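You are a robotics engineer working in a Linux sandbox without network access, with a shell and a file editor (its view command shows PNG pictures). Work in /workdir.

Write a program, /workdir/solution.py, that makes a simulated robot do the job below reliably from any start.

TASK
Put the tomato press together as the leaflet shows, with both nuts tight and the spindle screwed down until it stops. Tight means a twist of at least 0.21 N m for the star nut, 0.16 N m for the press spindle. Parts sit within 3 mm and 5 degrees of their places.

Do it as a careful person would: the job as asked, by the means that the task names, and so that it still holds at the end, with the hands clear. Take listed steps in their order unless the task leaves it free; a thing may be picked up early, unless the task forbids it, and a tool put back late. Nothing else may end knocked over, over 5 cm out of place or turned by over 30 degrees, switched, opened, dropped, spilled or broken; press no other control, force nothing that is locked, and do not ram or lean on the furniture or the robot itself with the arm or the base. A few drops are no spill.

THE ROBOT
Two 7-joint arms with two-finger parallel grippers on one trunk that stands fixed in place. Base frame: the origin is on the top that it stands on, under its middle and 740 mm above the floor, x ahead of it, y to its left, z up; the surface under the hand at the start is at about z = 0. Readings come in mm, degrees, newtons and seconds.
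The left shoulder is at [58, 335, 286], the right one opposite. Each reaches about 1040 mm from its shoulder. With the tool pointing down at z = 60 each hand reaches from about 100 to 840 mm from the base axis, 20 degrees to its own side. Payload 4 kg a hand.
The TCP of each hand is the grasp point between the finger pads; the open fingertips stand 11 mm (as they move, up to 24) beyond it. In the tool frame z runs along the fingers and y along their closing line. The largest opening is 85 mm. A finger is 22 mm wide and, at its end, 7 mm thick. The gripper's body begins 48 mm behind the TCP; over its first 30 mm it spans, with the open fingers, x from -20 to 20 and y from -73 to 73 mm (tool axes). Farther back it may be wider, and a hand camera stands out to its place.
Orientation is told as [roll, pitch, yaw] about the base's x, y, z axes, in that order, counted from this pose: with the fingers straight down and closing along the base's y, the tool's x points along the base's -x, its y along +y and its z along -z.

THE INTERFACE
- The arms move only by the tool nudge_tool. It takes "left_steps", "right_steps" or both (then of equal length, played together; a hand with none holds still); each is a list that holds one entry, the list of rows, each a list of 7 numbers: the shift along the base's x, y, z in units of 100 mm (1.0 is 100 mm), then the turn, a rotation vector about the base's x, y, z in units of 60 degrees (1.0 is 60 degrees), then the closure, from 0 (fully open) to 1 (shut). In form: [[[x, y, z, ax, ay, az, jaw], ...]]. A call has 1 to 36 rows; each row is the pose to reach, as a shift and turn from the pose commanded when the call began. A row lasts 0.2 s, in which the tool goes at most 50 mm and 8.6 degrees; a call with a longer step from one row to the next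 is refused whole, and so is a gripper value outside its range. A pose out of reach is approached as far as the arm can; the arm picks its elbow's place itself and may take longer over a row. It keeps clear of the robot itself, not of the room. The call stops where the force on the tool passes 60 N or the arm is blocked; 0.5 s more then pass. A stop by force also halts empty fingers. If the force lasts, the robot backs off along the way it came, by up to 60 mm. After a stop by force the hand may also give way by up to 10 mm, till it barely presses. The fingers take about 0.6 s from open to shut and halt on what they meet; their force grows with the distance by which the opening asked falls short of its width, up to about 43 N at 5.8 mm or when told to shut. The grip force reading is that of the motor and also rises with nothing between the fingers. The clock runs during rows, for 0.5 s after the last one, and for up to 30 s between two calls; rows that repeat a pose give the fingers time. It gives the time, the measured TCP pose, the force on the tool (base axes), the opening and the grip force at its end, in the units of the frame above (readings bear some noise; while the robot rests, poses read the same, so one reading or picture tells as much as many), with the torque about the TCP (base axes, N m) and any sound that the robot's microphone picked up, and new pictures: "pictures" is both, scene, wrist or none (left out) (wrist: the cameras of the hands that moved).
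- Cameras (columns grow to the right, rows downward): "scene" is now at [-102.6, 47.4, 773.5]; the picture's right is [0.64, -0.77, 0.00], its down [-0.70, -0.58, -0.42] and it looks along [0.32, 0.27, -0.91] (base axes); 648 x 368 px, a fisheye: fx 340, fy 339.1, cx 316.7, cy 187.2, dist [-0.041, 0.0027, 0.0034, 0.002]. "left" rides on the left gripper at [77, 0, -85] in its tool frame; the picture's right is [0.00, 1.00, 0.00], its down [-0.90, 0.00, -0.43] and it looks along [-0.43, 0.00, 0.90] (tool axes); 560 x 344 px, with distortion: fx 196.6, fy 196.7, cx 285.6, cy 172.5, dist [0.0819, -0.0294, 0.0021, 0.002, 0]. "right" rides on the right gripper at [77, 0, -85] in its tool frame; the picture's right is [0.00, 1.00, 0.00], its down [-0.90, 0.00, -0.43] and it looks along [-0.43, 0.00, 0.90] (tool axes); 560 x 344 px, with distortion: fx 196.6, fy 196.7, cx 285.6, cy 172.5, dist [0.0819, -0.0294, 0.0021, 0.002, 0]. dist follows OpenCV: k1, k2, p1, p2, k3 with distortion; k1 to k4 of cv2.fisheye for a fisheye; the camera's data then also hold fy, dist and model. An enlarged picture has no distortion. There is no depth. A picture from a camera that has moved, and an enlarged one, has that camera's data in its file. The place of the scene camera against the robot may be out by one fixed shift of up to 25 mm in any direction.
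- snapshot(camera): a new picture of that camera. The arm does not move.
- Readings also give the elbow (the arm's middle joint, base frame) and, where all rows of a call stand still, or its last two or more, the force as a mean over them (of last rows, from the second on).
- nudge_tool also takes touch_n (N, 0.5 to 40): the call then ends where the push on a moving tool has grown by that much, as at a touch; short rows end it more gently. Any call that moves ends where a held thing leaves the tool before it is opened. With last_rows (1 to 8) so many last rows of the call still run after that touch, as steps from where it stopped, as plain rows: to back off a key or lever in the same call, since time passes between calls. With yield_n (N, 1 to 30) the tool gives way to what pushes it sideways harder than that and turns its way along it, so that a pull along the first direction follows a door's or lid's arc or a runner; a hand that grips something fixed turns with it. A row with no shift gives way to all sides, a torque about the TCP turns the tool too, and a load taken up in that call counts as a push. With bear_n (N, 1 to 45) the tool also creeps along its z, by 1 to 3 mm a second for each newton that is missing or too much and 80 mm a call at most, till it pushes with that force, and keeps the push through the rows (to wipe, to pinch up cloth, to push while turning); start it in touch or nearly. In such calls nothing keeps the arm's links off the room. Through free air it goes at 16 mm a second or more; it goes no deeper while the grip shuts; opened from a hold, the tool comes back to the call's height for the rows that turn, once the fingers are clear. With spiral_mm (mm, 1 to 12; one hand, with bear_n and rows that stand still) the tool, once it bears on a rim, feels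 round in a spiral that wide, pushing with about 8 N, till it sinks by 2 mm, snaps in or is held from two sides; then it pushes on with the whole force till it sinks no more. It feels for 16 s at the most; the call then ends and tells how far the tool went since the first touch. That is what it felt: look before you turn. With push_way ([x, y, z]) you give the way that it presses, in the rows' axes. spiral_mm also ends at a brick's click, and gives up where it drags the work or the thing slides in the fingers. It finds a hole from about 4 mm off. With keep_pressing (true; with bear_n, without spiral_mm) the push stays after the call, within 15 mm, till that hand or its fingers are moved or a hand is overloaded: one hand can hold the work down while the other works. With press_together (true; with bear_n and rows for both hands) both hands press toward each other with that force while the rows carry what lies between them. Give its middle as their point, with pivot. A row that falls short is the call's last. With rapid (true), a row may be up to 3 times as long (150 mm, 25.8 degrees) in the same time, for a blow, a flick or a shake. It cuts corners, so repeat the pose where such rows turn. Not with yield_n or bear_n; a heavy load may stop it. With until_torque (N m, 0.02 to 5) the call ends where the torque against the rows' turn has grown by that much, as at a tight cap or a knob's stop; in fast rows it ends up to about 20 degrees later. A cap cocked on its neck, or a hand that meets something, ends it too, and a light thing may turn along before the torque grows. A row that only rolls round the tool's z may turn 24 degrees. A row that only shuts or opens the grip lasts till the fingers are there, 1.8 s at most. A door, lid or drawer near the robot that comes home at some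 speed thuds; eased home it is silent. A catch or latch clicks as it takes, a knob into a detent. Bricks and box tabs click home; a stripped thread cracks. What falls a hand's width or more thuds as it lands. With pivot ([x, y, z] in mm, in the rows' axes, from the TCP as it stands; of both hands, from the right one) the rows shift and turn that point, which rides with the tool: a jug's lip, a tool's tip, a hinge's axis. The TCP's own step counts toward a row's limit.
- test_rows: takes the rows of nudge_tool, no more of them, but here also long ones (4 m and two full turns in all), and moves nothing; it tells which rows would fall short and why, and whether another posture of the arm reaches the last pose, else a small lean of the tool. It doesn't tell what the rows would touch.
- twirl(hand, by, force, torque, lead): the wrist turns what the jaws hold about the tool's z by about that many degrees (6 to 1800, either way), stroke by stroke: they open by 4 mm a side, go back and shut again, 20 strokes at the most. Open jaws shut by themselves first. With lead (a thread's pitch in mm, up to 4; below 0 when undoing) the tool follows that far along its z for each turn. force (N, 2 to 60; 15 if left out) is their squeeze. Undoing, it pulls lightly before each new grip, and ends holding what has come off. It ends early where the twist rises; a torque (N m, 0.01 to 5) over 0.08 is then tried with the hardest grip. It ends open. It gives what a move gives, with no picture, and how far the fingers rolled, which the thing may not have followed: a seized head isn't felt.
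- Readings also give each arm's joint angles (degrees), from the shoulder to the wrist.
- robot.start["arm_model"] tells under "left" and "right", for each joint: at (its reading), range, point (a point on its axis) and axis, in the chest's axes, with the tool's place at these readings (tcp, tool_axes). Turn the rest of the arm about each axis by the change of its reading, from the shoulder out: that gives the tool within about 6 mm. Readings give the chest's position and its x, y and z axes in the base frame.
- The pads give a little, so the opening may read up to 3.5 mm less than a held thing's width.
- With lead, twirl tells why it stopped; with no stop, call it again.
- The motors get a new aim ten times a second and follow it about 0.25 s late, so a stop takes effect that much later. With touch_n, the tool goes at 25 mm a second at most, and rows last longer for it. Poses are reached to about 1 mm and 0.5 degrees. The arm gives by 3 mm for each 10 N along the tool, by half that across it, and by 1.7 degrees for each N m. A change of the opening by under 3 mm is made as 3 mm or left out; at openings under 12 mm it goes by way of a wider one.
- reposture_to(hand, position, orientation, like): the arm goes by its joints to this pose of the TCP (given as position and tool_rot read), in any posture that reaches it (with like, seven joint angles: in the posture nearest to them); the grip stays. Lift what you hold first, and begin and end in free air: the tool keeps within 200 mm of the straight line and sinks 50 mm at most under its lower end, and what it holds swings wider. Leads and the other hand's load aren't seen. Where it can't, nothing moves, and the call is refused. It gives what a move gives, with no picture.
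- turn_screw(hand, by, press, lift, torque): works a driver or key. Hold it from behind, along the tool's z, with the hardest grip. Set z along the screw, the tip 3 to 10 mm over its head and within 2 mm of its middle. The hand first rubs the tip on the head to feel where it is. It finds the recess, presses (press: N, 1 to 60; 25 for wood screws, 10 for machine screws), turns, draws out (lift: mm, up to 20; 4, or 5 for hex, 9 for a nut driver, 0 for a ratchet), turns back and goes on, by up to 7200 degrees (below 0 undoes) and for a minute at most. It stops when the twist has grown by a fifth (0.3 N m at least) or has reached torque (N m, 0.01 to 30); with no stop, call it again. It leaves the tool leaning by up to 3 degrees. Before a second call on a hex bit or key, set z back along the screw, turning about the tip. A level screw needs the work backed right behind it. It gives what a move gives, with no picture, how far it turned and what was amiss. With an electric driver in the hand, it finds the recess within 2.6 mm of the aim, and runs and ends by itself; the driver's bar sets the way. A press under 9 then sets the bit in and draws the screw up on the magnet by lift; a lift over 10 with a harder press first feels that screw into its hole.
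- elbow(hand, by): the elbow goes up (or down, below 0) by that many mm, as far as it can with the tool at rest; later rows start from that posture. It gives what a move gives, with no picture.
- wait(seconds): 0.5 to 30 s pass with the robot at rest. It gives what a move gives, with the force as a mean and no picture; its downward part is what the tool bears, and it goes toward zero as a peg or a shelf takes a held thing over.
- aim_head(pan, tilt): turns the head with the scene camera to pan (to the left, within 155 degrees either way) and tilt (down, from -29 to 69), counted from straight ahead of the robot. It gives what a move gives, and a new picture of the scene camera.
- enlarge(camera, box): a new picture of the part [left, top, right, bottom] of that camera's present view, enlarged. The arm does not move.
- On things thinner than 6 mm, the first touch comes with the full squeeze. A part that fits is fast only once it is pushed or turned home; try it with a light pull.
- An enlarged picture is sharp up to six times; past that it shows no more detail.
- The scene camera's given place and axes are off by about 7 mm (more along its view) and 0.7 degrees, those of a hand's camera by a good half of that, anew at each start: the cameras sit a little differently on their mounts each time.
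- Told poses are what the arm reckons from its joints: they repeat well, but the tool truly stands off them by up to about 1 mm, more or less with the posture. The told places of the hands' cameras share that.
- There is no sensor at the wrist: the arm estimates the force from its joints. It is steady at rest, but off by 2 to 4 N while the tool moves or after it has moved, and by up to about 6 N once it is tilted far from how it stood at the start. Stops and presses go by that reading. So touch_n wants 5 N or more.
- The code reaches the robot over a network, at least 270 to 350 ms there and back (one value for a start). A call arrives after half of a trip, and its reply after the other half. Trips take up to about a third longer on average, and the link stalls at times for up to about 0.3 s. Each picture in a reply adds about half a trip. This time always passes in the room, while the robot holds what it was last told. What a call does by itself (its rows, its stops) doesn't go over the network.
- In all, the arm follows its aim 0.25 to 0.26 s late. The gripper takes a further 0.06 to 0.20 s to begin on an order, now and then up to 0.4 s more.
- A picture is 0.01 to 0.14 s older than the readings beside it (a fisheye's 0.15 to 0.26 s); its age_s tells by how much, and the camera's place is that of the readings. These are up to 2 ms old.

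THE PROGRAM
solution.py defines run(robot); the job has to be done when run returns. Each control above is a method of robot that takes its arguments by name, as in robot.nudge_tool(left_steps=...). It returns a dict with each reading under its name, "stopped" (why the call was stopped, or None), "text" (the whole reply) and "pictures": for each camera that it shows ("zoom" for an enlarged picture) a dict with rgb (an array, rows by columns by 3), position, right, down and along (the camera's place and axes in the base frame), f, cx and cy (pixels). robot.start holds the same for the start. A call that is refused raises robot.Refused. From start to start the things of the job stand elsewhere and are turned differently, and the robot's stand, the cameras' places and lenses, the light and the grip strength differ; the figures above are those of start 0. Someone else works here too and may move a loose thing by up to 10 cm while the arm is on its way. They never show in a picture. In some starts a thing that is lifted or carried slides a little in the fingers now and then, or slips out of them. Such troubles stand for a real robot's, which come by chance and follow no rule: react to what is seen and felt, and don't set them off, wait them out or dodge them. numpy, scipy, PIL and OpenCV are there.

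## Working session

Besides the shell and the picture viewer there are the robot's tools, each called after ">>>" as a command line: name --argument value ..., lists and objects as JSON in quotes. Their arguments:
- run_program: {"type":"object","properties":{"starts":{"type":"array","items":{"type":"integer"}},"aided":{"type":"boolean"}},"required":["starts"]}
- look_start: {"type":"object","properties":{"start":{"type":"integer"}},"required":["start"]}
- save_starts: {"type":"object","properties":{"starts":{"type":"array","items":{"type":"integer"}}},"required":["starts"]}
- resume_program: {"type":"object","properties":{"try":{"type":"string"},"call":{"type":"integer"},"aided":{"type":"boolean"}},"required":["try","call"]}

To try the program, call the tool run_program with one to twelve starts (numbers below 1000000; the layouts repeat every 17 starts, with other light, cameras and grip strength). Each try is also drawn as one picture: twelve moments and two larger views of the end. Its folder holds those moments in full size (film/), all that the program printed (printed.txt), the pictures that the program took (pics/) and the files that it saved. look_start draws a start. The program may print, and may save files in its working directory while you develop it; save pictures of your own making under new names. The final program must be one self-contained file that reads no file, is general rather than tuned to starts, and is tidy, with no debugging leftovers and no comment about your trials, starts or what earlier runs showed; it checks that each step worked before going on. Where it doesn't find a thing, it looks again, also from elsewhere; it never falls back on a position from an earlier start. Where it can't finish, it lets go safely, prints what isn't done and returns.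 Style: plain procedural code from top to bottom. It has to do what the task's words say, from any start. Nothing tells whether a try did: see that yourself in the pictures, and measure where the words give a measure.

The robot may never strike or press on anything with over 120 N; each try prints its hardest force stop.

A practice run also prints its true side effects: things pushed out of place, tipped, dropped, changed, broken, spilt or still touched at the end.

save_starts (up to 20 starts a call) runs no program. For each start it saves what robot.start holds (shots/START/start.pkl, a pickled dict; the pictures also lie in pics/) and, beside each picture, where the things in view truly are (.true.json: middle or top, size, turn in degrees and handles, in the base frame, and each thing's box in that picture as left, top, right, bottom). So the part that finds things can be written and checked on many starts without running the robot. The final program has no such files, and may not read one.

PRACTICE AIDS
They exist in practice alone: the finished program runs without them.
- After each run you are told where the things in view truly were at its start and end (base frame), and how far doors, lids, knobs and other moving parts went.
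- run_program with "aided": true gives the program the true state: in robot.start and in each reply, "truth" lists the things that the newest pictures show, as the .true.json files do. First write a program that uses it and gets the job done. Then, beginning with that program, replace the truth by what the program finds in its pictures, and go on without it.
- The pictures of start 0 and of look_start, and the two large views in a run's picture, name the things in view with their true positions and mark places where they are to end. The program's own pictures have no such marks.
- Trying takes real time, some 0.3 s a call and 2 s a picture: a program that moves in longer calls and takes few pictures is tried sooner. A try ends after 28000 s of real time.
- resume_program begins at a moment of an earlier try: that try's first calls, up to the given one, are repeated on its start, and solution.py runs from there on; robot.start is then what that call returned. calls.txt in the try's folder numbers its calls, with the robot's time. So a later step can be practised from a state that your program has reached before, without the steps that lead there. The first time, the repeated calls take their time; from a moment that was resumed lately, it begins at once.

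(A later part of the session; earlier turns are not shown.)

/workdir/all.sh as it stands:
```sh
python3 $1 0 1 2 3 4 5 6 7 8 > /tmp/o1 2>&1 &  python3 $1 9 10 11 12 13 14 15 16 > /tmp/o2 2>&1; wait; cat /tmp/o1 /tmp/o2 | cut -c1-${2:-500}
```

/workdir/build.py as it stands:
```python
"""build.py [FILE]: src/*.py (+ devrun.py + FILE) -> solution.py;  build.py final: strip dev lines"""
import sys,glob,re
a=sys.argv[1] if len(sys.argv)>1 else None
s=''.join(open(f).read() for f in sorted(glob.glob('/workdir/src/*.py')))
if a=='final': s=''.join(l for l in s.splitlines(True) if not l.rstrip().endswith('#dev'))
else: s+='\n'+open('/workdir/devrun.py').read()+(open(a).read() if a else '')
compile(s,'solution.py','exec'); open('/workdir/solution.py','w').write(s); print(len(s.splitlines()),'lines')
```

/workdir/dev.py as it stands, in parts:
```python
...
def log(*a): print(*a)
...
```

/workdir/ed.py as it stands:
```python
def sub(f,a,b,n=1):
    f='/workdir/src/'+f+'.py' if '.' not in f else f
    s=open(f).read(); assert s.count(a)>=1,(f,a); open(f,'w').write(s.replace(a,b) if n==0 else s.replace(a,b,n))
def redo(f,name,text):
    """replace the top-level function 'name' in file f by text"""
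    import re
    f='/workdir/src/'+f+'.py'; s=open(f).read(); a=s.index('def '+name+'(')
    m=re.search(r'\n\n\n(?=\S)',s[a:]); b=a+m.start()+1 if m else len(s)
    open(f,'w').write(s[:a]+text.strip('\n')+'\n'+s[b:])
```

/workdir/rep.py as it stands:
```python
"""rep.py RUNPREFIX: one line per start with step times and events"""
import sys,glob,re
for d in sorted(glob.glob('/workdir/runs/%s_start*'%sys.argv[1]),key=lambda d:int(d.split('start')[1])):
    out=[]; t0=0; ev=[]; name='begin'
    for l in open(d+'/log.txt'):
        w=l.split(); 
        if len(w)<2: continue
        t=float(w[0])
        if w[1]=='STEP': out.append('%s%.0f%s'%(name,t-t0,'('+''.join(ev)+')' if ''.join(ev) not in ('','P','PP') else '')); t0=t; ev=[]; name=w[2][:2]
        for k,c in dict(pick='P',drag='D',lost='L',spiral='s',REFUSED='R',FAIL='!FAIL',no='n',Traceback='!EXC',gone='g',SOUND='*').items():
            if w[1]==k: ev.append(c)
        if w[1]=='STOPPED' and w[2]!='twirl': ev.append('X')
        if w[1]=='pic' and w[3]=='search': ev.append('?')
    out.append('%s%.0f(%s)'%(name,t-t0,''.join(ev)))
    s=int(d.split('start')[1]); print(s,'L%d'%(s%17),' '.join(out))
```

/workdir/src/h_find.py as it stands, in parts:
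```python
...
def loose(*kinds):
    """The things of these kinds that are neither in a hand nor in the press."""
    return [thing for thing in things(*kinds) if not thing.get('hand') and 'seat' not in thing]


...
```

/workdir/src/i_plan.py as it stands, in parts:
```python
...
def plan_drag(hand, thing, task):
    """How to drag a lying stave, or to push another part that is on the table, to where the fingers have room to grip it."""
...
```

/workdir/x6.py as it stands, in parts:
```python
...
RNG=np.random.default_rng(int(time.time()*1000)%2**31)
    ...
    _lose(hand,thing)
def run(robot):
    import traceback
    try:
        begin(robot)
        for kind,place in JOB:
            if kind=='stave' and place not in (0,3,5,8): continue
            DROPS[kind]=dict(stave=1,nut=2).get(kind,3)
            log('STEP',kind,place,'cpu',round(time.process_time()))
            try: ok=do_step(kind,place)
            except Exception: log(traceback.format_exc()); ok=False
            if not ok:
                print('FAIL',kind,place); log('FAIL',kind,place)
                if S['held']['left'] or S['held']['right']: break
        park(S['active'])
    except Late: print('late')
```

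```bash
cd /workdir; cat t78.py | head -20; sh all.sh t78.py 200
```

```text
from dev import *
import dev
dev.log=lambda *a:None; dev.check=lambda t:''
NAMES={'basket stave':'stave','basket hoop':'hoop','press base':'base','press yoke':'yoke','pressing plate':'plate','star nut':'nut','thrust block':'block'}
for s in map(int,sys.argv[1:]):
    V=survey(s); t0=time.time()
    S.update(seated=[],spout=np.zeros(3),held=dict(left=None,right=None))
    S['things']=[dict(kind='trunk', pose=np.eye(4))] + [dict(kind='column', arm=hand, pose=shift(*arm_foot(hand))) for hand in SIDE]
    S['things'].append(find_room(V)); S['things']+=find_leaflets(V); notice(V)
    miss={k:COUNTS[k]-len(things(k)) for k in COUNTS if len(things(k))<COUNTS[k]}; bad=[]
    for th in things('stave','hoop','yoke','plate','block'):
        e=min([np.linalg.norm(np.array(t['centre'])-middle_of(th)) for t in truth(s) if NAMES.get(t['name'])==th['kind']],default=0)
        if e>9: bad.append((th['kind'],round(e)))
    print(s,'miss',miss,'bad',bad,'cpu',round(time.time()-t0,1))
Traceback (most recent call last):
  File "/workdir/t78.py", line 9, in <module>
    S['things'].append(find_room(V)); S['things']+=find_leaflets(V); notice(V)
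                                                                     ~~~~~~^^^
  File "/workdir/src/h_find.py", line 417, in notice
    discover('base', views, [unexplained(view) for view in views])
    ~~~~~~~~^^^^^^^^^^^^^^^^^^^^^^^^^^^^^^^^^^^^^^^^^^^^^^^^^^^^^^
  File "/workdir/src/h_find.py", line 282, in discover
    if score > 0.15 and settle(thing, views, step) and (thing['support'] > 0.66 or not S['fallen']):
                                                                                       ~^^^^^^^^^^
KeyError: 'fallen'
Traceback (most recent call last):
  File "/workdir/t78.py", line 9, in <module>
    S['things'].append(find_room(V)); S['things']+=find_leaflets(V); notice(V)
                                                                     ~~~~~~^^^
  File "/workdir/src/h_find.py", line 417, in notice
    discover('base', views, [unexplained(view) for view in views])
    ~~~~~~~~^^^^^^^^^^^^^^^^^^^^^^^^^^^^^^^^^^^^^^^^^^^^^^^^^^^^^^
  File "/workdir/src/h_find.py", line 282, in discover
    if score > 0.15 and settle(thing, views, step) and (thing['support'] > 0.66 or not S['fallen']):
                                                                                       ~^^^^^^^^^^
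KeyError: 'fallen'
```

```bash
cd /workdir; sed -i "s/S.update(seated=\[\],spout/S.update(fallen=set(),seated=[],spout/" t78.py; sh all.sh t78.py 200 | grep -v "miss {} bad \[\]"; cat > /tmp/e.py <<'EOF'
from ed import *
sub('x6.py','''def run(robot):''','''_choose=choose
def choose(kind,task):
    for th in loose(kind):
        if kind!='stave' and th.get('fallen') and not th.get('placed') and not th.get('tested'):
            th['tested']=True
            plan=RNG.random()<0.2 and plan_drag('left',th,task)
            if plan:
                log('  TEST PUSH'); return dict(plan,forced=True)
    return _choose(kind,task)
_approach=approach
def approach(plan):
    global plan_move
    if not plan.get('forced'): return _approach(plan)
    old=plan_move; plan_move=lambda *a:None
    try: return _approach(plan)
    finally: plan_move=old
def run(robot):''')
sub('x6.py',"dict(stave=1,nut=2).get(kind,3)","dict(stave=0,nut=2,hoop=1,spindle=2).get(kind,3)")
EOF
PYTHONPATH=/workdir python3 /tmp/e.py; python3 build.py x6.py; rm -rf src_ctx11; cp -r src src_ctx11; df -h /workdir | tail -1; du -sh runs
```

```text
0 miss {'yoke': 1} bad [] cpu 18.7
1 miss {} bad [('stave', 12)] cpu 15.9
3 miss {} bad [('stave', 29)] cpu 19.0
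4 miss {} bad [('stave', 13)] cpu 14.7
8 miss {'stave': 1} bad [] cpu 15.3
9 miss {} bad [('stave', 13), ('stave', 17)] cpu 17.0
10 miss {} bad [('stave', 15)] cpu 15.0
12 miss {'nut': 1} bad [('stave', 11)] cpu 20.7
14 miss {'nut': 1} bad [] cpu 17.6
15 miss {'holder': 1} bad [] cpu 19.2
2539 lines
/dev/vda        252G  4.5G   77G   6% /
2.9G	runs
```

>>> run_program --starts '[109,110,111,112,113,114,115,116,117]' --aided true

```text
start 109: the program ran to its end; ended at 2157 s after 736 calls; force stops 0; side effects: none; picture: runs/023_start109/film.png
truly, at the start (base frame, mm): press base middle [393.0, 300.0, 56.0], turned -135.0 degrees; basket stave middle [659.0, 536.0, 13.0], turned -56.0 degrees; basket stave middle [711.0, 559.0, 5.0], turned 104.0 degrees; basket stave middle [687.0, 402.0, 5.0], turned -5.0 degrees; basket stave middle [588.0, 281.0, 5.0], turned -3.0 degrees; basket stave middle [836.0, 580.0, 5.0], turned -160.0 degrees; basket stave middle [370.0, 568.0, 5.0], turned 46.0 degrees; basket stave middle [495.0, 676.0, 5.0], turned -32.0 degrees; basket stave middle [625.0, 788.0, 5.0], turned -150.0 degrees; basket stave middle [817.0, 536.0, 50.0], turned -129.0 degrees; basket stave middle [373.0, 137.0, 5.0], turned -121.0 degrees; pressing plate middle [-65.0, 144.0, 34.0], turned -135.0 degrees; thrust block middle [104.0, -187.0, 23.0], turned 16.0 degrees; basket hoop middle [117.0, 189.0, 8.0], turned -131.0 degrees; press yoke middle [654.0, 435.0, 32.0], turned -135.0 degrees; star nut middle [326.0, 63.0, 11.0], turned -116.0 degrees
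truly, at the end (base frame, mm): press base middle [393.0, 300.0, 56.0], turned -135.0 degrees; basket stave middle [659.0, 536.0, 13.0], turned -56.0 degrees; basket stave middle [711.0, 559.0, 5.0], turned 104.0 degrees; basket stave middle [687.0, 402.0, 5.0], turned -5.0 degrees; basket stave middle [427.0, 347.0, 68.0], turned -27.0 degrees; basket stave middle [836.0, 580.0, 5.0], turned -160.0 degrees; basket stave middle [372.0, 239.0, 68.0], turned -27.0 degrees; basket stave middle [340.0, 302.0, 68.0], turned -99.0 degrees; basket stave middle [625.0, 788.0, 5.0], turned -150.0 degrees; basket stave middle [817.0, 536.0, 50.0], turned -129.0 degrees; basket stave middle [460.0, 283.0, 68.0], turned -99.0 degrees; pressing plate middle [399.0, 293.0, 52.0], turned -15.0 degrees; thrust block middle [399.0, 294.0, 98.0], turned -14.0 degrees; basket hoop middle [400.0, 293.0, 112.0], turned 165.0 degrees; press yoke middle [400.0, 292.0, 120.0], turned -135.0 degrees; star nut middle [496.0, 388.0, 111.0], turned -171.0 degrees

start 110: the program ran to its end; ended at 2169 s after 747 calls; force stops 0; side effects: press block on the floor; press block was dropped, not set down; press hoop was dropped, not set down; press bow was dropped, not set down; picture: runs/023_start110/film.png
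truly, at the start (base frame, mm): press base middle [266.0, 490.0, 56.0], turned -90.0 degrees; basket stave middle [156.0, 1006.0, 5.0], turned 124.0 degrees; basket stave middle [310.0, 771.0, 5.0], turned 170.0 degrees; basket stave middle [87.0, 593.0, 5.0], turned 36.0 degrees; basket stave middle [456.0, 649.0, 50.0], turned 104.0 degrees; basket stave middle [405.0, 605.0, 5.0], turned 175.0 degrees; basket stave middle [132.0, 917.0, 5.0], turned 5.0 degrees; basket stave middle [129.0, 736.0, 5.0], turned 169.0 degrees; basket stave middle [317.0, 740.0, 15.0], turned 23.0 degrees; basket stave middle [413.0, 512.0, 50.0], turned 168.0 degrees; basket stave middle [101.0, 465.0, 5.0], turned -135.0 degrees; pressing plate middle [242.0, 10.0, 34.0], turned -155.0 degrees; thrust block middle [523.0, 144.0, 23.0], turned 40.0 degrees; basket hoop middle [214.0, 205.0, 8.0], turned -86.0 degrees; press yoke middle [409.0, 834.0, 32.0], turned 87.0 degrees; star nut middle [384.0, 274.0, 11.0], turned 177.0 degrees
truly, at the end (base frame, mm): press base middle [266.0, 490.0, 56.0], turned -90.0 degrees; basket stave middle [156.0, 1006.0, 5.0], turned 124.0 degrees; basket stave middle [310.0, 771.0, 5.0], turned 170.0 degrees; basket stave middle [227.0, 455.0, 68.0], turned 126.0 degrees; basket stave middle [325.0, 526.0, 68.0], turned 126.0 degrees; basket stave middle [406.0, 596.0, 5.0], turned 176.0 degrees; basket stave middle [132.0, 917.0, 5.0], turned 5.0 degrees; basket stave middle [129.0, 736.0, 5.0], turned 169.0 degrees; basket stave middle [317.0, 740.0, 15.0], turned 23.0 degrees; basket stave middle [295.0, 432.0, 68.0], turned -162.0 degrees; basket stave middle [257.0, 548.0, 68.0], turned -162.0 degrees; pressing plate middle [275.0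, 490.0, 52.0], turned -69.0 degrees; thrust block middle [2000.0, 2655.0, -1470.0], turned -121.0 degrees; basket hoop middle [277.0, 491.0, 112.0], turned -74.0 degrees; press yoke middle [277.0, 491.0, 120.0], turned -90.0 degrees; star nut middle [276.0, 355.0, 111.0], turned -129.0 degrees
FAIL block 0

start 111: the program ran to its end; ended at 1896 s after 584 calls; force stops 0; side effects: none; picture: runs/023_start111/film.png
truly, at the start (base frame, mm): press base middle [266.0, 590.0, 56.0], turned -90.0 degrees; basket stave middle [46.0, 789.0, 5.0], turned -178.0 degrees; basket stave middle [286.0, 830.0, 50.0], turned -87.0 degrees; basket stave middle [198.0, 1130.0, 5.0], turned 21.0 degrees; basket stave middle [107.0, 921.0, 11.0], turned -114.0 degrees; basket stave middle [30.0, 1000.0, 5.0], turned -134.0 degrees; basket stave middle [131.0, 969.0, 5.0], turned -157.0 degrees; basket stave middle [315.0, 831.0, 5.0], turned -12.0 degrees; basket stave middle [420.0, 672.0, 5.0], turned -101.0 degrees; basket stave middle [111.0, 873.0, 5.0], turned 86.0 degrees; basket stave middle [99.0, 629.0, 5.0], turned 61.0 degrees; pressing plate middle [164.0, 151.0, 34.0], turned -47.0 degrees; thrust block middle [406.0, 390.0, 23.0], turned 50.0 degrees; basket hoop middle [198.0, 336.0, 8.0], turned -94.0 degrees; press yoke middle [476.0, 969.0, 32.0], turned -62.0 degrees; star nut middle [412.0, 508.0, 11.0], turned -51.0 degrees
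truly, at the end (base frame, mm): press base middle [266.0, 590.0, 56.0], turned -90.0 degrees; basket stave middle [257.0, 648.0, 68.0], turned 17.0 degrees; basket stave middle [295.0, 532.0, 68.0], turned -162.0 degrees; basket stave middle [198.0, 1130.0, 5.0], turned 21.0 degrees; basket stave middle [107.0, 921.0, 11.0], turned -114.0 degrees; basket stave middle [30.0, 1000.0, 5.0], turned -134.0 degrees; basket stave middle [131.0, 969.0, 5.0], turned -157.0 degrees; basket stave middle [316.0, 832.0, 5.0], turned -12.0 degrees; basket stave middle [227.0, 554.0, 68.0], turned 126.0 degrees; basket stave middle [111.0, 873.0, 5.0], turned 86.0 degrees; basket stave middle [326.0, 625.0, 68.0], turned -54.0 degrees; pressing plate middle [276.0, 589.0, 52.0], turned 55.0 degrees; thrust block middle [276.0, 589.0, 98.0], turned 102.0 degrees; basket hoop middle [277.0, 590.0, 112.0], turned 180.0 degrees; press yoke middle [277.0, 591.0, 120.0], turned -90.0 degrees; star nut middle [276.0, 725.0, 111.0], turned -31.0 degrees

start 112: the program ran to its end; ended at 2397 s after 839 calls; force stops 0; side effects: press plate was dropped, not set down; press spindle was dropped, not set down; press block was dropped, not set down; press bow was dropped, not set down; picture: runs/023_start112/film.png
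truly, at the start (base frame, mm): press base middle [193.0, 593.0, 56.0], turned -78.0 degrees; basket stave middle [-1.0, 845.0, 5.0], turned 7.0 degrees; basket stave middle [287.0, 793.0, 50.0], turned 122.0 degrees; basket stave middle [61.0, 711.0, 5.0], turned 37.0 degrees; basket stave middle [63.0, 925.0, 50.0], turned -25.0 degrees; basket stave middle [279.0, 1082.0, 5.0], turned 48.0 degrees; basket stave middle [64.0, 763.0, 50.0], turned 166.0 degrees; basket stave middle [95.0, 1054.0, 5.0], turned 123.0 degrees; basket stave middle [95.0, 989.0, 5.0], turned 150.0 degrees; basket stave middle [208.0, 1068.0, 50.0], turned -84.0 degrees; basket stave middle [113.0, 797.0, 50.0], turned -170.0 degrees; pressing plate middle [149.0, 155.0, 34.0], turned 47.0 degrees; thrust block middle [387.0, 99.0, 23.0], turned 117.0 degrees; basket hoop middle [240.0, 330.0, 8.0], turned -90.0 degrees; press yoke middle [402.0, 768.0, 32.0], turned 84.0 degrees; star nut middle [455.0, 270.0, 11.0], turned 159.0 degrees
truly, at the end (base frame, mm): press base middle [194.0, 593.0, 56.0], turned -78.0 degrees; basket stave middle [-1.0, 845.0, 5.0], turned 7.0 degrees; basket stave middle [172.0, 649.0, 68.0], turned -151.0 degrees; basket stave middle [162.0, 550.0, 68.0], turned -41.0 degrees; basket stave middle [508.0, 142.0, 5.0], turned -100.0 degrees; basket stave middle [279.0, 1082.0, 5.0], turned 48.0 degrees; basket stave middle [233.0, 542.0, 68.0], turned -150.0 degrees; basket stave middle [95.0, 1054.0, 5.0], turned 123.0 degrees; basket stave middle [95.0, 989.0, 5.0], turned 150.0 degrees; basket stave middle [441.0, 94.0, 16.0], turned -101.0 degrees; basket stave middle [245.0, 640.0, 68.0], turned 137.0 degrees; pressing plate middle [205.0,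 594.0, 52.0], turned 154.0 degrees; thrust block middle [176.0, 615.0, 78.0], turned -105.0 degrees; basket hoop middle [202.0, 598.0, 112.0], turned -90.0 degrees; press yoke middle [202.0, 596.0, 120.0], turned 102.0 degrees; star nut middle [230.0, 463.0, 111.0], turned -8.0 degrees

start 113: the program ran to its end; ended at 2290 s after 796 calls; force stops 0; side effects: press hoop was dropped, not set down; press plate was dropped, not set down; press bow was dropped, not set down; press spindle was dropped, not set down; picture: runs/023_start113/film.png
truly, at the start (base frame, mm): press base middle [266.0, 490.0, 56.0], turned -90.0 degrees; basket stave middle [0.0, 706.0, 5.0], turned -164.0 degrees; basket stave middle [421.0, 824.0, 10.0], turned -134.0 degrees; basket stave middle [438.0, 880.0, 5.0], turned 85.0 degrees; basket stave middle [391.0, 974.0, 5.0], turned -72.0 degrees; basket stave middle [422.0, 561.0, 5.0], turned 57.0 degrees; basket stave middle [313.0, 892.0, 12.0], turned 117.0 degrees; basket stave middle [410.0, 751.0, 5.0], turned 54.0 degrees; basket stave middle [207.0, 1046.0, 5.0], turned -92.0 degrees; basket stave middle [65.0, 487.0, 5.0], turned 138.0 degrees; basket stave middle [42.0, 905.0, 5.0], turned -66.0 degrees; pressing plate middle [218.0, 26.0, 34.0], turned -20.0 degrees; thrust block middle [382.0, 30.0, 23.0], turned -48.0 degrees; basket hoop middle [200.0, 226.0, 8.0], turned -84.0 degrees; press yoke middle [355.0, 770.0, 32.0], turned -90.0 degrees; star nut middle [326.0, 248.0, 11.0], turned 7.0 degrees
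truly, at the end (base frame, mm): press base middle [266.0, 490.0, 56.0], turned -90.0 degrees; basket stave middle [325.0, 525.0, 68.0], turned 126.0 degrees; basket stave middle [226.0, 454.0, 68.0], turned 126.0 degrees; basket stave middle [438.0, 880.0, 5.0], turned 85.0 degrees; basket stave middle [391.0, 974.0, 5.0], turned -72.0 degrees; basket stave middle [257.0, 548.0, 68.0], turned 18.0 degrees; basket stave middle [316.0, 902.0, 5.0], turned 130.0 degrees; basket stave middle [410.0, 751.0, 5.0], turned 53.0 degrees; basket stave middle [207.0, 1046.0, 5.0], turned -92.0 degrees; basket stave middle [294.0, 432.0, 68.0], turned 18.0 degrees; basket stave middle [42.0, 905.0, 5.0], turned -66.0 degrees; pressing plate middle [275.0, 490.0, 52.0], turned 23.0 degrees; thrust block middle [275.0, 490.0, 98.0], turned 65.0 degrees; basket hoop middle [275.0, 490.0, 112.0], turned -88.0 degrees; press yoke middle [275.0, 490.0, 120.0], turned -90.0 degrees; star nut middle [276.0, 625.0, 111.0], turned -28.0 degrees

start 114: the program ran to its end; ended at 3302 s after 1153 calls; force stops 0; side effects: press bow on the floor; press plate was dropped, not set down; press bow was dropped, not set down; press hoop was dropped, not set down; picture: runs/023_start114/film.png
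truly, at the start (base frame, mm): press base middle [266.0, 590.0, 56.0], turned -90.0 degrees; basket stave middle [396.0, 845.0, 5.0], turned 18.0 degrees; basket stave middle [76.0, 875.0, 5.0], turned 70.0 degrees; basket stave middle [251.0, 1088.0, 5.0], turned -80.0 degrees; basket stave middle [102.0, 657.0, 5.0], turned -68.0 degrees; basket stave middle [361.0, 1004.0, 17.0], turned -90.0 degrees; basket stave middle [139.0, 998.0, 5.0], turned -174.0 degrees; basket stave middle [306.0, 827.0, 5.0], turned -1.0 degrees; basket stave middle [59.0, 764.0, 5.0], turned 110.0 degrees; basket stave middle [576.0, 795.0, 5.0], turned -105.0 degrees; basket stave middle [99.0, 814.0, 5.0], turned -94.0 degrees; pressing plate middle [202.0, 92.0, 34.0], turned 91.0 degrees; thrust block middle [356.0, 162.0, 23.0], turned -51.0 degrees; basket hoop middle [224.0, 330.0, 8.0], turned -92.0 degrees; press yoke middle [355.0, 870.0, 32.0], turned -90.0 degrees; star nut middle [52.0, 445.0, 11.0], turned 84.0 degrees
truly, at the end (base frame, mm): press base middle [266.0, 590.0, 56.0], turned -90.0 degrees; basket stave middle [407.0, 848.0, 5.0], turned 17.0 degrees; basket stave middle [463.0, 152.0, 5.0], turned -12.0 degrees; basket stave middle [251.0, 1088.0, 5.0], turned -80.0 degrees; basket stave middle [295.0, 532.0, 68.0], turned -162.0 degrees; basket stave middle [227.0, 554.0, 68.0], turned -55.0 degrees; basket stave middle [139.0, 998.0, 5.0], turned -174.0 degrees; basket stave middle [298.0, 823.0, 5.0], turned 10.0 degrees; basket stave middle [325.0, 626.0, 68.0], turned 126.0 degrees; basket stave middle [576.0, 795.0, 5.0], turned -105.0 degrees; basket stave middle [257.0, 647.0, 68.0], turned -162.0 degrees; pressing plate middle [276.0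, 590.0, 52.0], turned 176.0 degrees; thrust block middle [276.0, 591.0, 98.0], turned 24.0 degrees; basket hoop middle [277.0, 590.0, 112.0], turned -114.0 degrees; press yoke middle [-639.0, 324.0, -725.0], turned 46.0 degrees; star nut middle [-18.0, 791.0, 11.0], turned 162.0 degrees
FAIL yoke 0
FAIL nut 1
late

start 115: the program ran to its end; ended at 2143 s after 688 calls; force stops 0; side effects: press bow was dropped, not set down; picture: runs/023_start115/film.png
truly, at the start (base frame, mm): press base middle [100.0, 606.0, 56.0], turned 175.0 degrees; basket stave middle [203.0, 1143.0, 5.0], turned 131.0 degrees; basket stave middle [98.0, 898.0, 11.0], turned 94.0 degrees; basket stave middle [142.0, 767.0, 5.0], turned -39.0 degrees; basket stave middle [247.0, 735.0, 5.0], turned -95.0 degrees; basket stave middle [371.0, 765.0, 5.0], turned -32.0 degrees; basket stave middle [53.0, 858.0, 5.0], turned -167.0 degrees; basket stave middle [449.0, 816.0, 5.0], turned -176.0 degrees; basket stave middle [303.0, 858.0, 5.0], turned 7.0 degrees; basket stave middle [113.0, 965.0, 5.0], turned 96.0 degrees; basket stave middle [353.0, 835.0, 5.0], turned 156.0 degrees; pressing plate middle [192.0, 154.0, 34.0], turned -75.0 degrees; thrust block middle [435.0, 92.0, 23.0], turned -169.0 degrees; basket hoop middle [373.0, 498.0, 8.0], turned 173.0 degrees; press yoke middle [439.0, 1012.0, 32.0], turned -42.0 degrees; star nut middle [305.0, 290.0, 11.0], turned -99.0 degrees
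truly, at the end (base frame, mm): press base middle [100.0, 606.0, 56.0], turned 175.0 degrees; basket stave middle [203.0, 1143.0, 5.0], turned 131.0 degrees; basket stave middle [159.0, 609.0, 68.0], turned 103.0 degrees; basket stave middle [40.0, 582.0, 68.0], turned -77.0 degrees; basket stave middle [131.0, 543.0, 68.0], turned -149.0 degrees; basket stave middle [371.0, 765.0, 5.0], turned -32.0 degrees; basket stave middle [67.0, 648.0, 68.0], turned 31.0 degrees; basket stave middle [449.0, 816.0, 5.0], turned -176.0 degrees; basket stave middle [303.0, 858.0, 5.0], turned 7.0 degrees; basket stave middle [113.0, 965.0, 5.0], turned 96.0 degrees; basket stave middle [353.0, 835.0, 5.0], turned 156.0 degrees; pressing plate middle [99.0, 596.0, 52.0], turned 59.0 degrees; thrust block middle [98.0, 596.0, 98.0], turned -54.0 degrees; basket hoop middle [99.0, 596.0, 112.0], turned -130.0 degrees; press yoke middle [100.0, 596.0, 120.0], turned -4.0 degrees; star nut middle [-35.0, 607.0, 111.0], turned -1.0 degrees

start 116: the program ran to its end; ended at 1981 s after 788 calls; force stops 0; side effects: press nut1 on the floor; picture: runs/023_start116/film.png
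truly, at the start (base frame, mm): press base middle [266.0, 590.0, 56.0], turned -90.0 degrees; basket stave middle [236.0, 786.0, 31.0], turned 9.0 degrees; basket stave middle [270.0, 1133.0, 5.0], turned 42.0 degrees; basket stave middle [409.0, 744.0, 5.0], turned -135.0 degrees; basket stave middle [412.0, 664.0, 5.0], turned -103.0 degrees; basket stave middle [399.0, 899.0, 5.0], turned -10.0 degrees; basket stave middle [73.0, 970.0, 5.0], turned 10.0 degrees; basket stave middle [134.0, 1030.0, 5.0], turned -15.0 degrees; basket stave middle [112.0, 653.0, 5.0], turned 110.0 degrees; basket stave middle [106.0, 465.0, 5.0], turned -152.0 degrees; basket stave middle [152.0, 853.0, 5.0], turned -2.0 degrees; pressing plate middle [146.0, 176.0, 34.0], turned 171.0 degrees; thrust block middle [356.0, 158.0, 23.0], turned -59.0 degrees; basket hoop middle [240.0, 330.0, 8.0], turned -90.0 degrees; press yoke middle [326.0, 909.0, 32.0], turned -91.0 degrees; star nut middle [425.0, 444.0, 11.0], turned -40.0 degrees
truly, at the end (base frame, mm): press base middle [266.0, 590.0, 56.0], turned -90.0 degrees; basket stave middle [398.0, 753.0, 50.0], turned 20.0 degrees; basket stave middle [270.0, 1133.0, 5.0], turned 42.0 degrees; basket stave middle [227.0, 554.0, 68.0], turned 126.0 degrees; basket stave middle [257.0, 648.0, 68.0], turned -162.0 degrees; basket stave middle [399.0, 899.0, 5.0], turned -10.0 degrees; basket stave middle [73.0, 970.0, 5.0], turned 10.0 degrees; basket stave middle [134.0, 1030.0, 5.0], turned -15.0 degrees; basket stave middle [325.0, 625.0, 68.0], turned 126.0 degrees; basket stave middle [295.0, 531.0, 68.0], turned -162.0 degrees; basket stave middle [152.0, 853.0, 5.0], turned -2.0 degrees; pressing plate middle [276.0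, 590.0, 52.0], turned -29.0 degrees; thrust block middle [277.0, 589.0, 98.0], turned -86.0 degrees; basket hoop middle [277.0, 591.0, 112.0], turned -106.0 degrees; press yoke middle [277.0, 590.0, 120.0], turned 90.0 degrees; star nut middle [276.0, 455.0, 111.0], turned -58.0 degrees
FAIL nut 1

start 117: the program ran to its end; ended at 2162 s after 671 calls; force stops 0; side effects: none; picture: runs/023_start117/film.png
truly, at the start (base frame, mm): press base middle [322.0, 300.0, 56.0], turned -135.0 degrees; basket stave middle [724.0, 640.0, 5.0], turned -121.0 degrees; basket stave middle [552.0, 375.0, 5.0], turned -83.0 degrees; basket stave middle [524.0, 289.0, 5.0], turned 153.0 degrees; basket stave middle [349.0, 551.0, 5.0], turned -95.0 degrees; basket stave middle [227.0, 514.0, 5.0], turned 50.0 degrees; basket stave middle [458.0, 694.0, 5.0], turned -49.0 degrees; basket stave middle [538.0, 425.0, 5.0], turned -71.0 degrees; basket stave middle [582.0, 716.0, 5.0], turned -113.0 degrees; basket stave middle [447.0, 601.0, 5.0], turned -53.0 degrees; basket stave middle [403.0, 149.0, 5.0], turned -40.0 degrees; pressing plate middle [-65.0, 180.0, 34.0], turned -148.0 degrees; thrust block middle [43.0, -104.0, 23.0], turned -104.0 degrees; basket hoop middle [113.0, 139.0, 8.0], turned -136.0 degrees; press yoke middle [722.0, 436.0, 32.0], turned 115.0 degrees; star nut middle [77.0, -45.0, 11.0], turned -92.0 degrees
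truly, at the end (base frame, mm): press base middle [322.0, 300.0, 56.0], turned -135.0 degrees; basket stave middle [724.0, 640.0, 5.0], turned -121.0 degrees; basket stave middle [552.0, 375.0, 5.0], turned -83.0 degrees; basket stave middle [269.0, 302.0, 68.0], turned -99.0 degrees; basket stave middle [390.0, 283.0, 68.0], turned -99.0 degrees; basket stave middle [302.0, 239.0, 68.0], turned 153.0 degrees; basket stave middle [458.0, 694.0, 5.0], turned -49.0 degrees; basket stave middle [538.0, 425.0, 5.0], turned -71.0 degrees; basket stave middle [582.0, 716.0, 5.0], turned -113.0 degrees; basket stave middle [447.0, 601.0, 5.0], turned -53.0 degrees; basket stave middle [358.0, 347.0, 68.0], turned -27.0 degrees; pressing plate middle [329.0, 293.0, 52.0], turned -27.0 degrees; thrust block middle [329.0, 292.0, 98.0], turned -92.0 degrees; basket hoop middle [330.0, 293.0, 112.0], turned -123.0 degrees; press yoke middle [331.0, 293.0, 120.0], turned 45.0 degrees; star nut middle [234.0, 197.0, 111.0], turned -119.0 degrees
```

```bash
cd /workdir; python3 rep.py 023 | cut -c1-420
```

```text
109 L7 begin59 pl111(P*LP) bl264(PXL?????gPLPLPXLPPP) st157(gPPP) st149(PX*LPPP) st108 st112(gPPP) ho142(PLgPP) yo142(PLP) nu434(P*LDPgPLPPP) nu295(P*L?????gP*LP) sp179(P)
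110 L8 begin50 pl81(PLP) bl394(PLPLP*L*???????????????????????????????????g???????????????g??????????????????????????????g??????????!FAIL) st58(gP) st47 st104(PXLgPP) st77 ho87(P*LDP) yo393(PLP*LPgPgP*LPXs) nu318(P*LP*LgDP) nu345(P*LDP*LP) sp210(PP)
111 L9 begin54 pl165(P*LDP*LP) bl23(PL) st50 st107(gPP) st93 st88(PPP) ho67(P*LP) yo317(PLPLDgP*LPP) nu229 nu269(PLP) sp429(PLDgDgP*LDgPP)
112 L10 begin48 pl95(P*LP) bl267(P*LDPLPPLPP) st42 st30 st29(gP) st417(PgPgPP) ho114(PLPP) yo307(PLP*LgPLgPP) nu364(P*LP*LPPPXs) nu449(P*LDggP*LPPP) sp230(P*LgP)
113 L11 begin50 pl145(PLgDPLP) bl293(PLP*LPPLg?????PP) st72 st61 st81(PPP) st84 ho66(PLP) yo442(P*LPLPLPPgPP) nu330(PLPLPP) nu278(PLPLP) sp383(PP*LPgPLPP)
114 L12 begin51 pl139(P*LP*LDP) bl38 st76 st75(PRP) st59 st213(PPgPP) ho115(PgP*LgP) yo1038(P*LgP*LgggPgDP*LPgPX*L*g??????????gg????????????????????????????????????????????????????????????????????????????????!FAIL) nu498(PLDgP*Lgg?????gPP) nu101(??????????g??????????g!FAIL) sp899(PLDgDPD?????????????????????????????????????????????P*LPPPPP)
115 L13 begin50 pl99(gPXLP) bl33 st78 st65 st64 st99(PPP) ho30 yo602(PLDgP*LDgPLPX*LPgPP) nu443(PPXLDgP*LPPP) nu351(PLPLPPP) sp223(PP)
116 L14 begin50 pl229(P*LDPLgPPLP) bl228(P*LgPP*LPLPPP) st79 st86 st163(PP*gPP) st67 ho69(PLgP) yo35(gP) nu386(PLDP*LgP) nu256(?????????????????????????Pg?????????????????????????????????????????????!FAIL) sp328(P*LP*LPP)
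117 L15 begin58 pl74 bl273(P*LDgPgggPLP*LgPPP) st98 st89 st85 st163(PPX*LPP) ho145(PLPP) yo337(PLPLDP*LDP) nu341(P*LggDgP*LP) nu229 sp264(PLgPLgP)
```

```bash
cd /workdir; ls; wc -l src/*.py
```

```text
all.sh
basepar.pkl
build.py
dev.py
devrun.py
e1.py
e2.py
e3.py
e4.py
e5.py
e6.py
e7.py
e8.py
ed.py
f.sh
fingpar.pkl
fix008L.npy
fix008R.npy
lg.sh
lst.py
mock.py
mont.py
p1.py
p2.py
p3.py
p4.py
p5.py
pics
rep.py
runs
shots
solution.py
src
src_ctx10
src_ctx11
src_ctx3
src_ctx4
src_ctx5
src_ctx6
src_ctx7
src_ctx9
start0
t1.py
t10.py
t11.py
t12.py
t13.py
t14.py
t15.py
t16.py
t17.py
t18.py
t19.py
t2.py
t20.py
t21.py
t22.py
t23.py
t24.py
t25.py
t26.py
t27.py
t28.py
t29.py
t3.py
t30.py
t31.py
t32.py
t33.py
t34.py
t35.py
t36.py
t37.py
t38.py
t39.py
t4.py
t40.py
t41.py
t42.py
t43.py
t44.py
t45.py
t46.py
t47.py
t48.py
t49.py
t5.py
t50.py
t51.py
t52.py
t53.py
t54.py
t55.py
t56.py
t57.py
t58.py
t59.py
t6.py
t60.py
t61.py
t62.py
t63.py
t64.py
t65.py
t66.py
t67.py
t68.py
t69.py
t7.py
t70.py
t71.py
t72.py
t73.py
t74.py
t75.py
t76.py
t77.py
t78.py
t79.py
t8.py
t80.py
t81.py
t82.py
t83.py
t9.py
tt.py
x1.py
x2.py
x3.py
x4.py
x5.py
x6.py
xlib.py
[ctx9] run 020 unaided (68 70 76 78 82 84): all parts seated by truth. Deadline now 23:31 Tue
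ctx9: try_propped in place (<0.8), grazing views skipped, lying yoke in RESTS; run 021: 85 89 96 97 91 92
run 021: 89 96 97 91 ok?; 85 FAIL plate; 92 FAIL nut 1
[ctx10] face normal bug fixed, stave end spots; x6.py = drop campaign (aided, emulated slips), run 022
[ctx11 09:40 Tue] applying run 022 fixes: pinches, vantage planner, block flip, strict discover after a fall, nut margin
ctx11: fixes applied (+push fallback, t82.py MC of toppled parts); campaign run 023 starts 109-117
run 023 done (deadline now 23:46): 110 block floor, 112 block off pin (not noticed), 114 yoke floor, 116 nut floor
    96 src/a_head.py
   155 src/b_shape.py
   195 src/c_see.py
   119 src/d_arm.py
   157 src/e_parts.py
   273 src/f_move.py
    47 src/g_look.py
   442 src/h_find.py
   357 src/i_plan.py
   382 src/j_handle.py
   221 src/k_job.py
  2444 total
```

```bash
cd /workdir; python3 rep.py 023
```

```text
109 L7 begin59 pl111(P*LP) bl264(PXL?????gPLPLPXLPPP) st157(gPPP) st149(PX*LPPP) st108 st112(gPPP) ho142(PLgPP) yo142(PLP) nu434(P*LDPgPLPPP) nu295(P*L?????gP*LP) sp179(P)
110 L8 begin50 pl81(PLP) bl394(PLPLP*L*???????????????????????????????????g???????????????g??????????????????????????????g??????????!FAIL) st58(gP) st47 st104(PXLgPP) st77 ho87(P*LDP) yo393(PLP*LPgPgP*LPXs) nu318(P*LP*LgDP) nu345(P*LDP*LP) sp210(PP)
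111 L9 begin54 pl165(P*LDP*LP) bl23(PL) st50 st107(gPP) st93 st88(PPP) ho67(P*LP) yo317(PLPLDgP*LPP) nu229 nu269(PLP) sp429(PLDgDgP*LDgPP)
112 L10 begin48 pl95(P*LP) bl267(P*LDPLPPLPP) st42 st30 st29(gP) st417(PgPgPP) ho114(PLPP) yo307(PLP*LgPLgPP) nu364(P*LP*LPPPXs) nu449(P*LDggP*LPPP) sp230(P*LgP)
113 L11 begin50 pl145(PLgDPLP) bl293(PLP*LPPLg?????PP) st72 st61 st81(PPP) st84 ho66(PLP) yo442(P*LPLPLPPgPP) nu330(PLPLPP) nu278(PLPLP) sp383(PP*LPgPLPP)
114 L12 begin51 pl139(P*LP*LDP) bl38 st76 st75(PRP) st59 st213(PPgPP) ho115(PgP*LgP) yo1038(P*LgP*LgggPgDP*LPgPX*L*g??????????gg????????????????????????????????????????????????????????????????????????????????!FAIL) nu498(PLDgP*Lgg?????gPP) nu101(??????????g??????????g!FAIL) sp899(PLDgDPD?????????????????????????????????????????????P*LPPPPP)
115 L13 begin50 pl99(gPXLP) bl33 st78 st65 st64 st99(PPP) ho30 yo602(PLDgP*LDgPLPX*LPgPP) nu443(PPXLDgP*LPPP) nu351(PLPLPPP) sp223(PP)
116 L14 begin50 pl229(P*LDPLgPPLP) bl228(P*LgPP*LPLPPP) st79 st86 st163(PP*gPP) st67 ho69(PLgP) yo35(gP) nu386(PLDP*LgP) nu256(?????????????????????????Pg?????????????????????????????????????????????!FAIL) sp328(P*LP*LPP)
117 L15 begin58 pl74 bl273(P*LDgPgggPLP*LgPPP) st98 st89 st85 st163(PPX*LPP) ho145(PLPP) yo337(PLPLDP*LDP) nu341(P*LggDgP*LP) nu229 sp264(PLgPLgP)
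```

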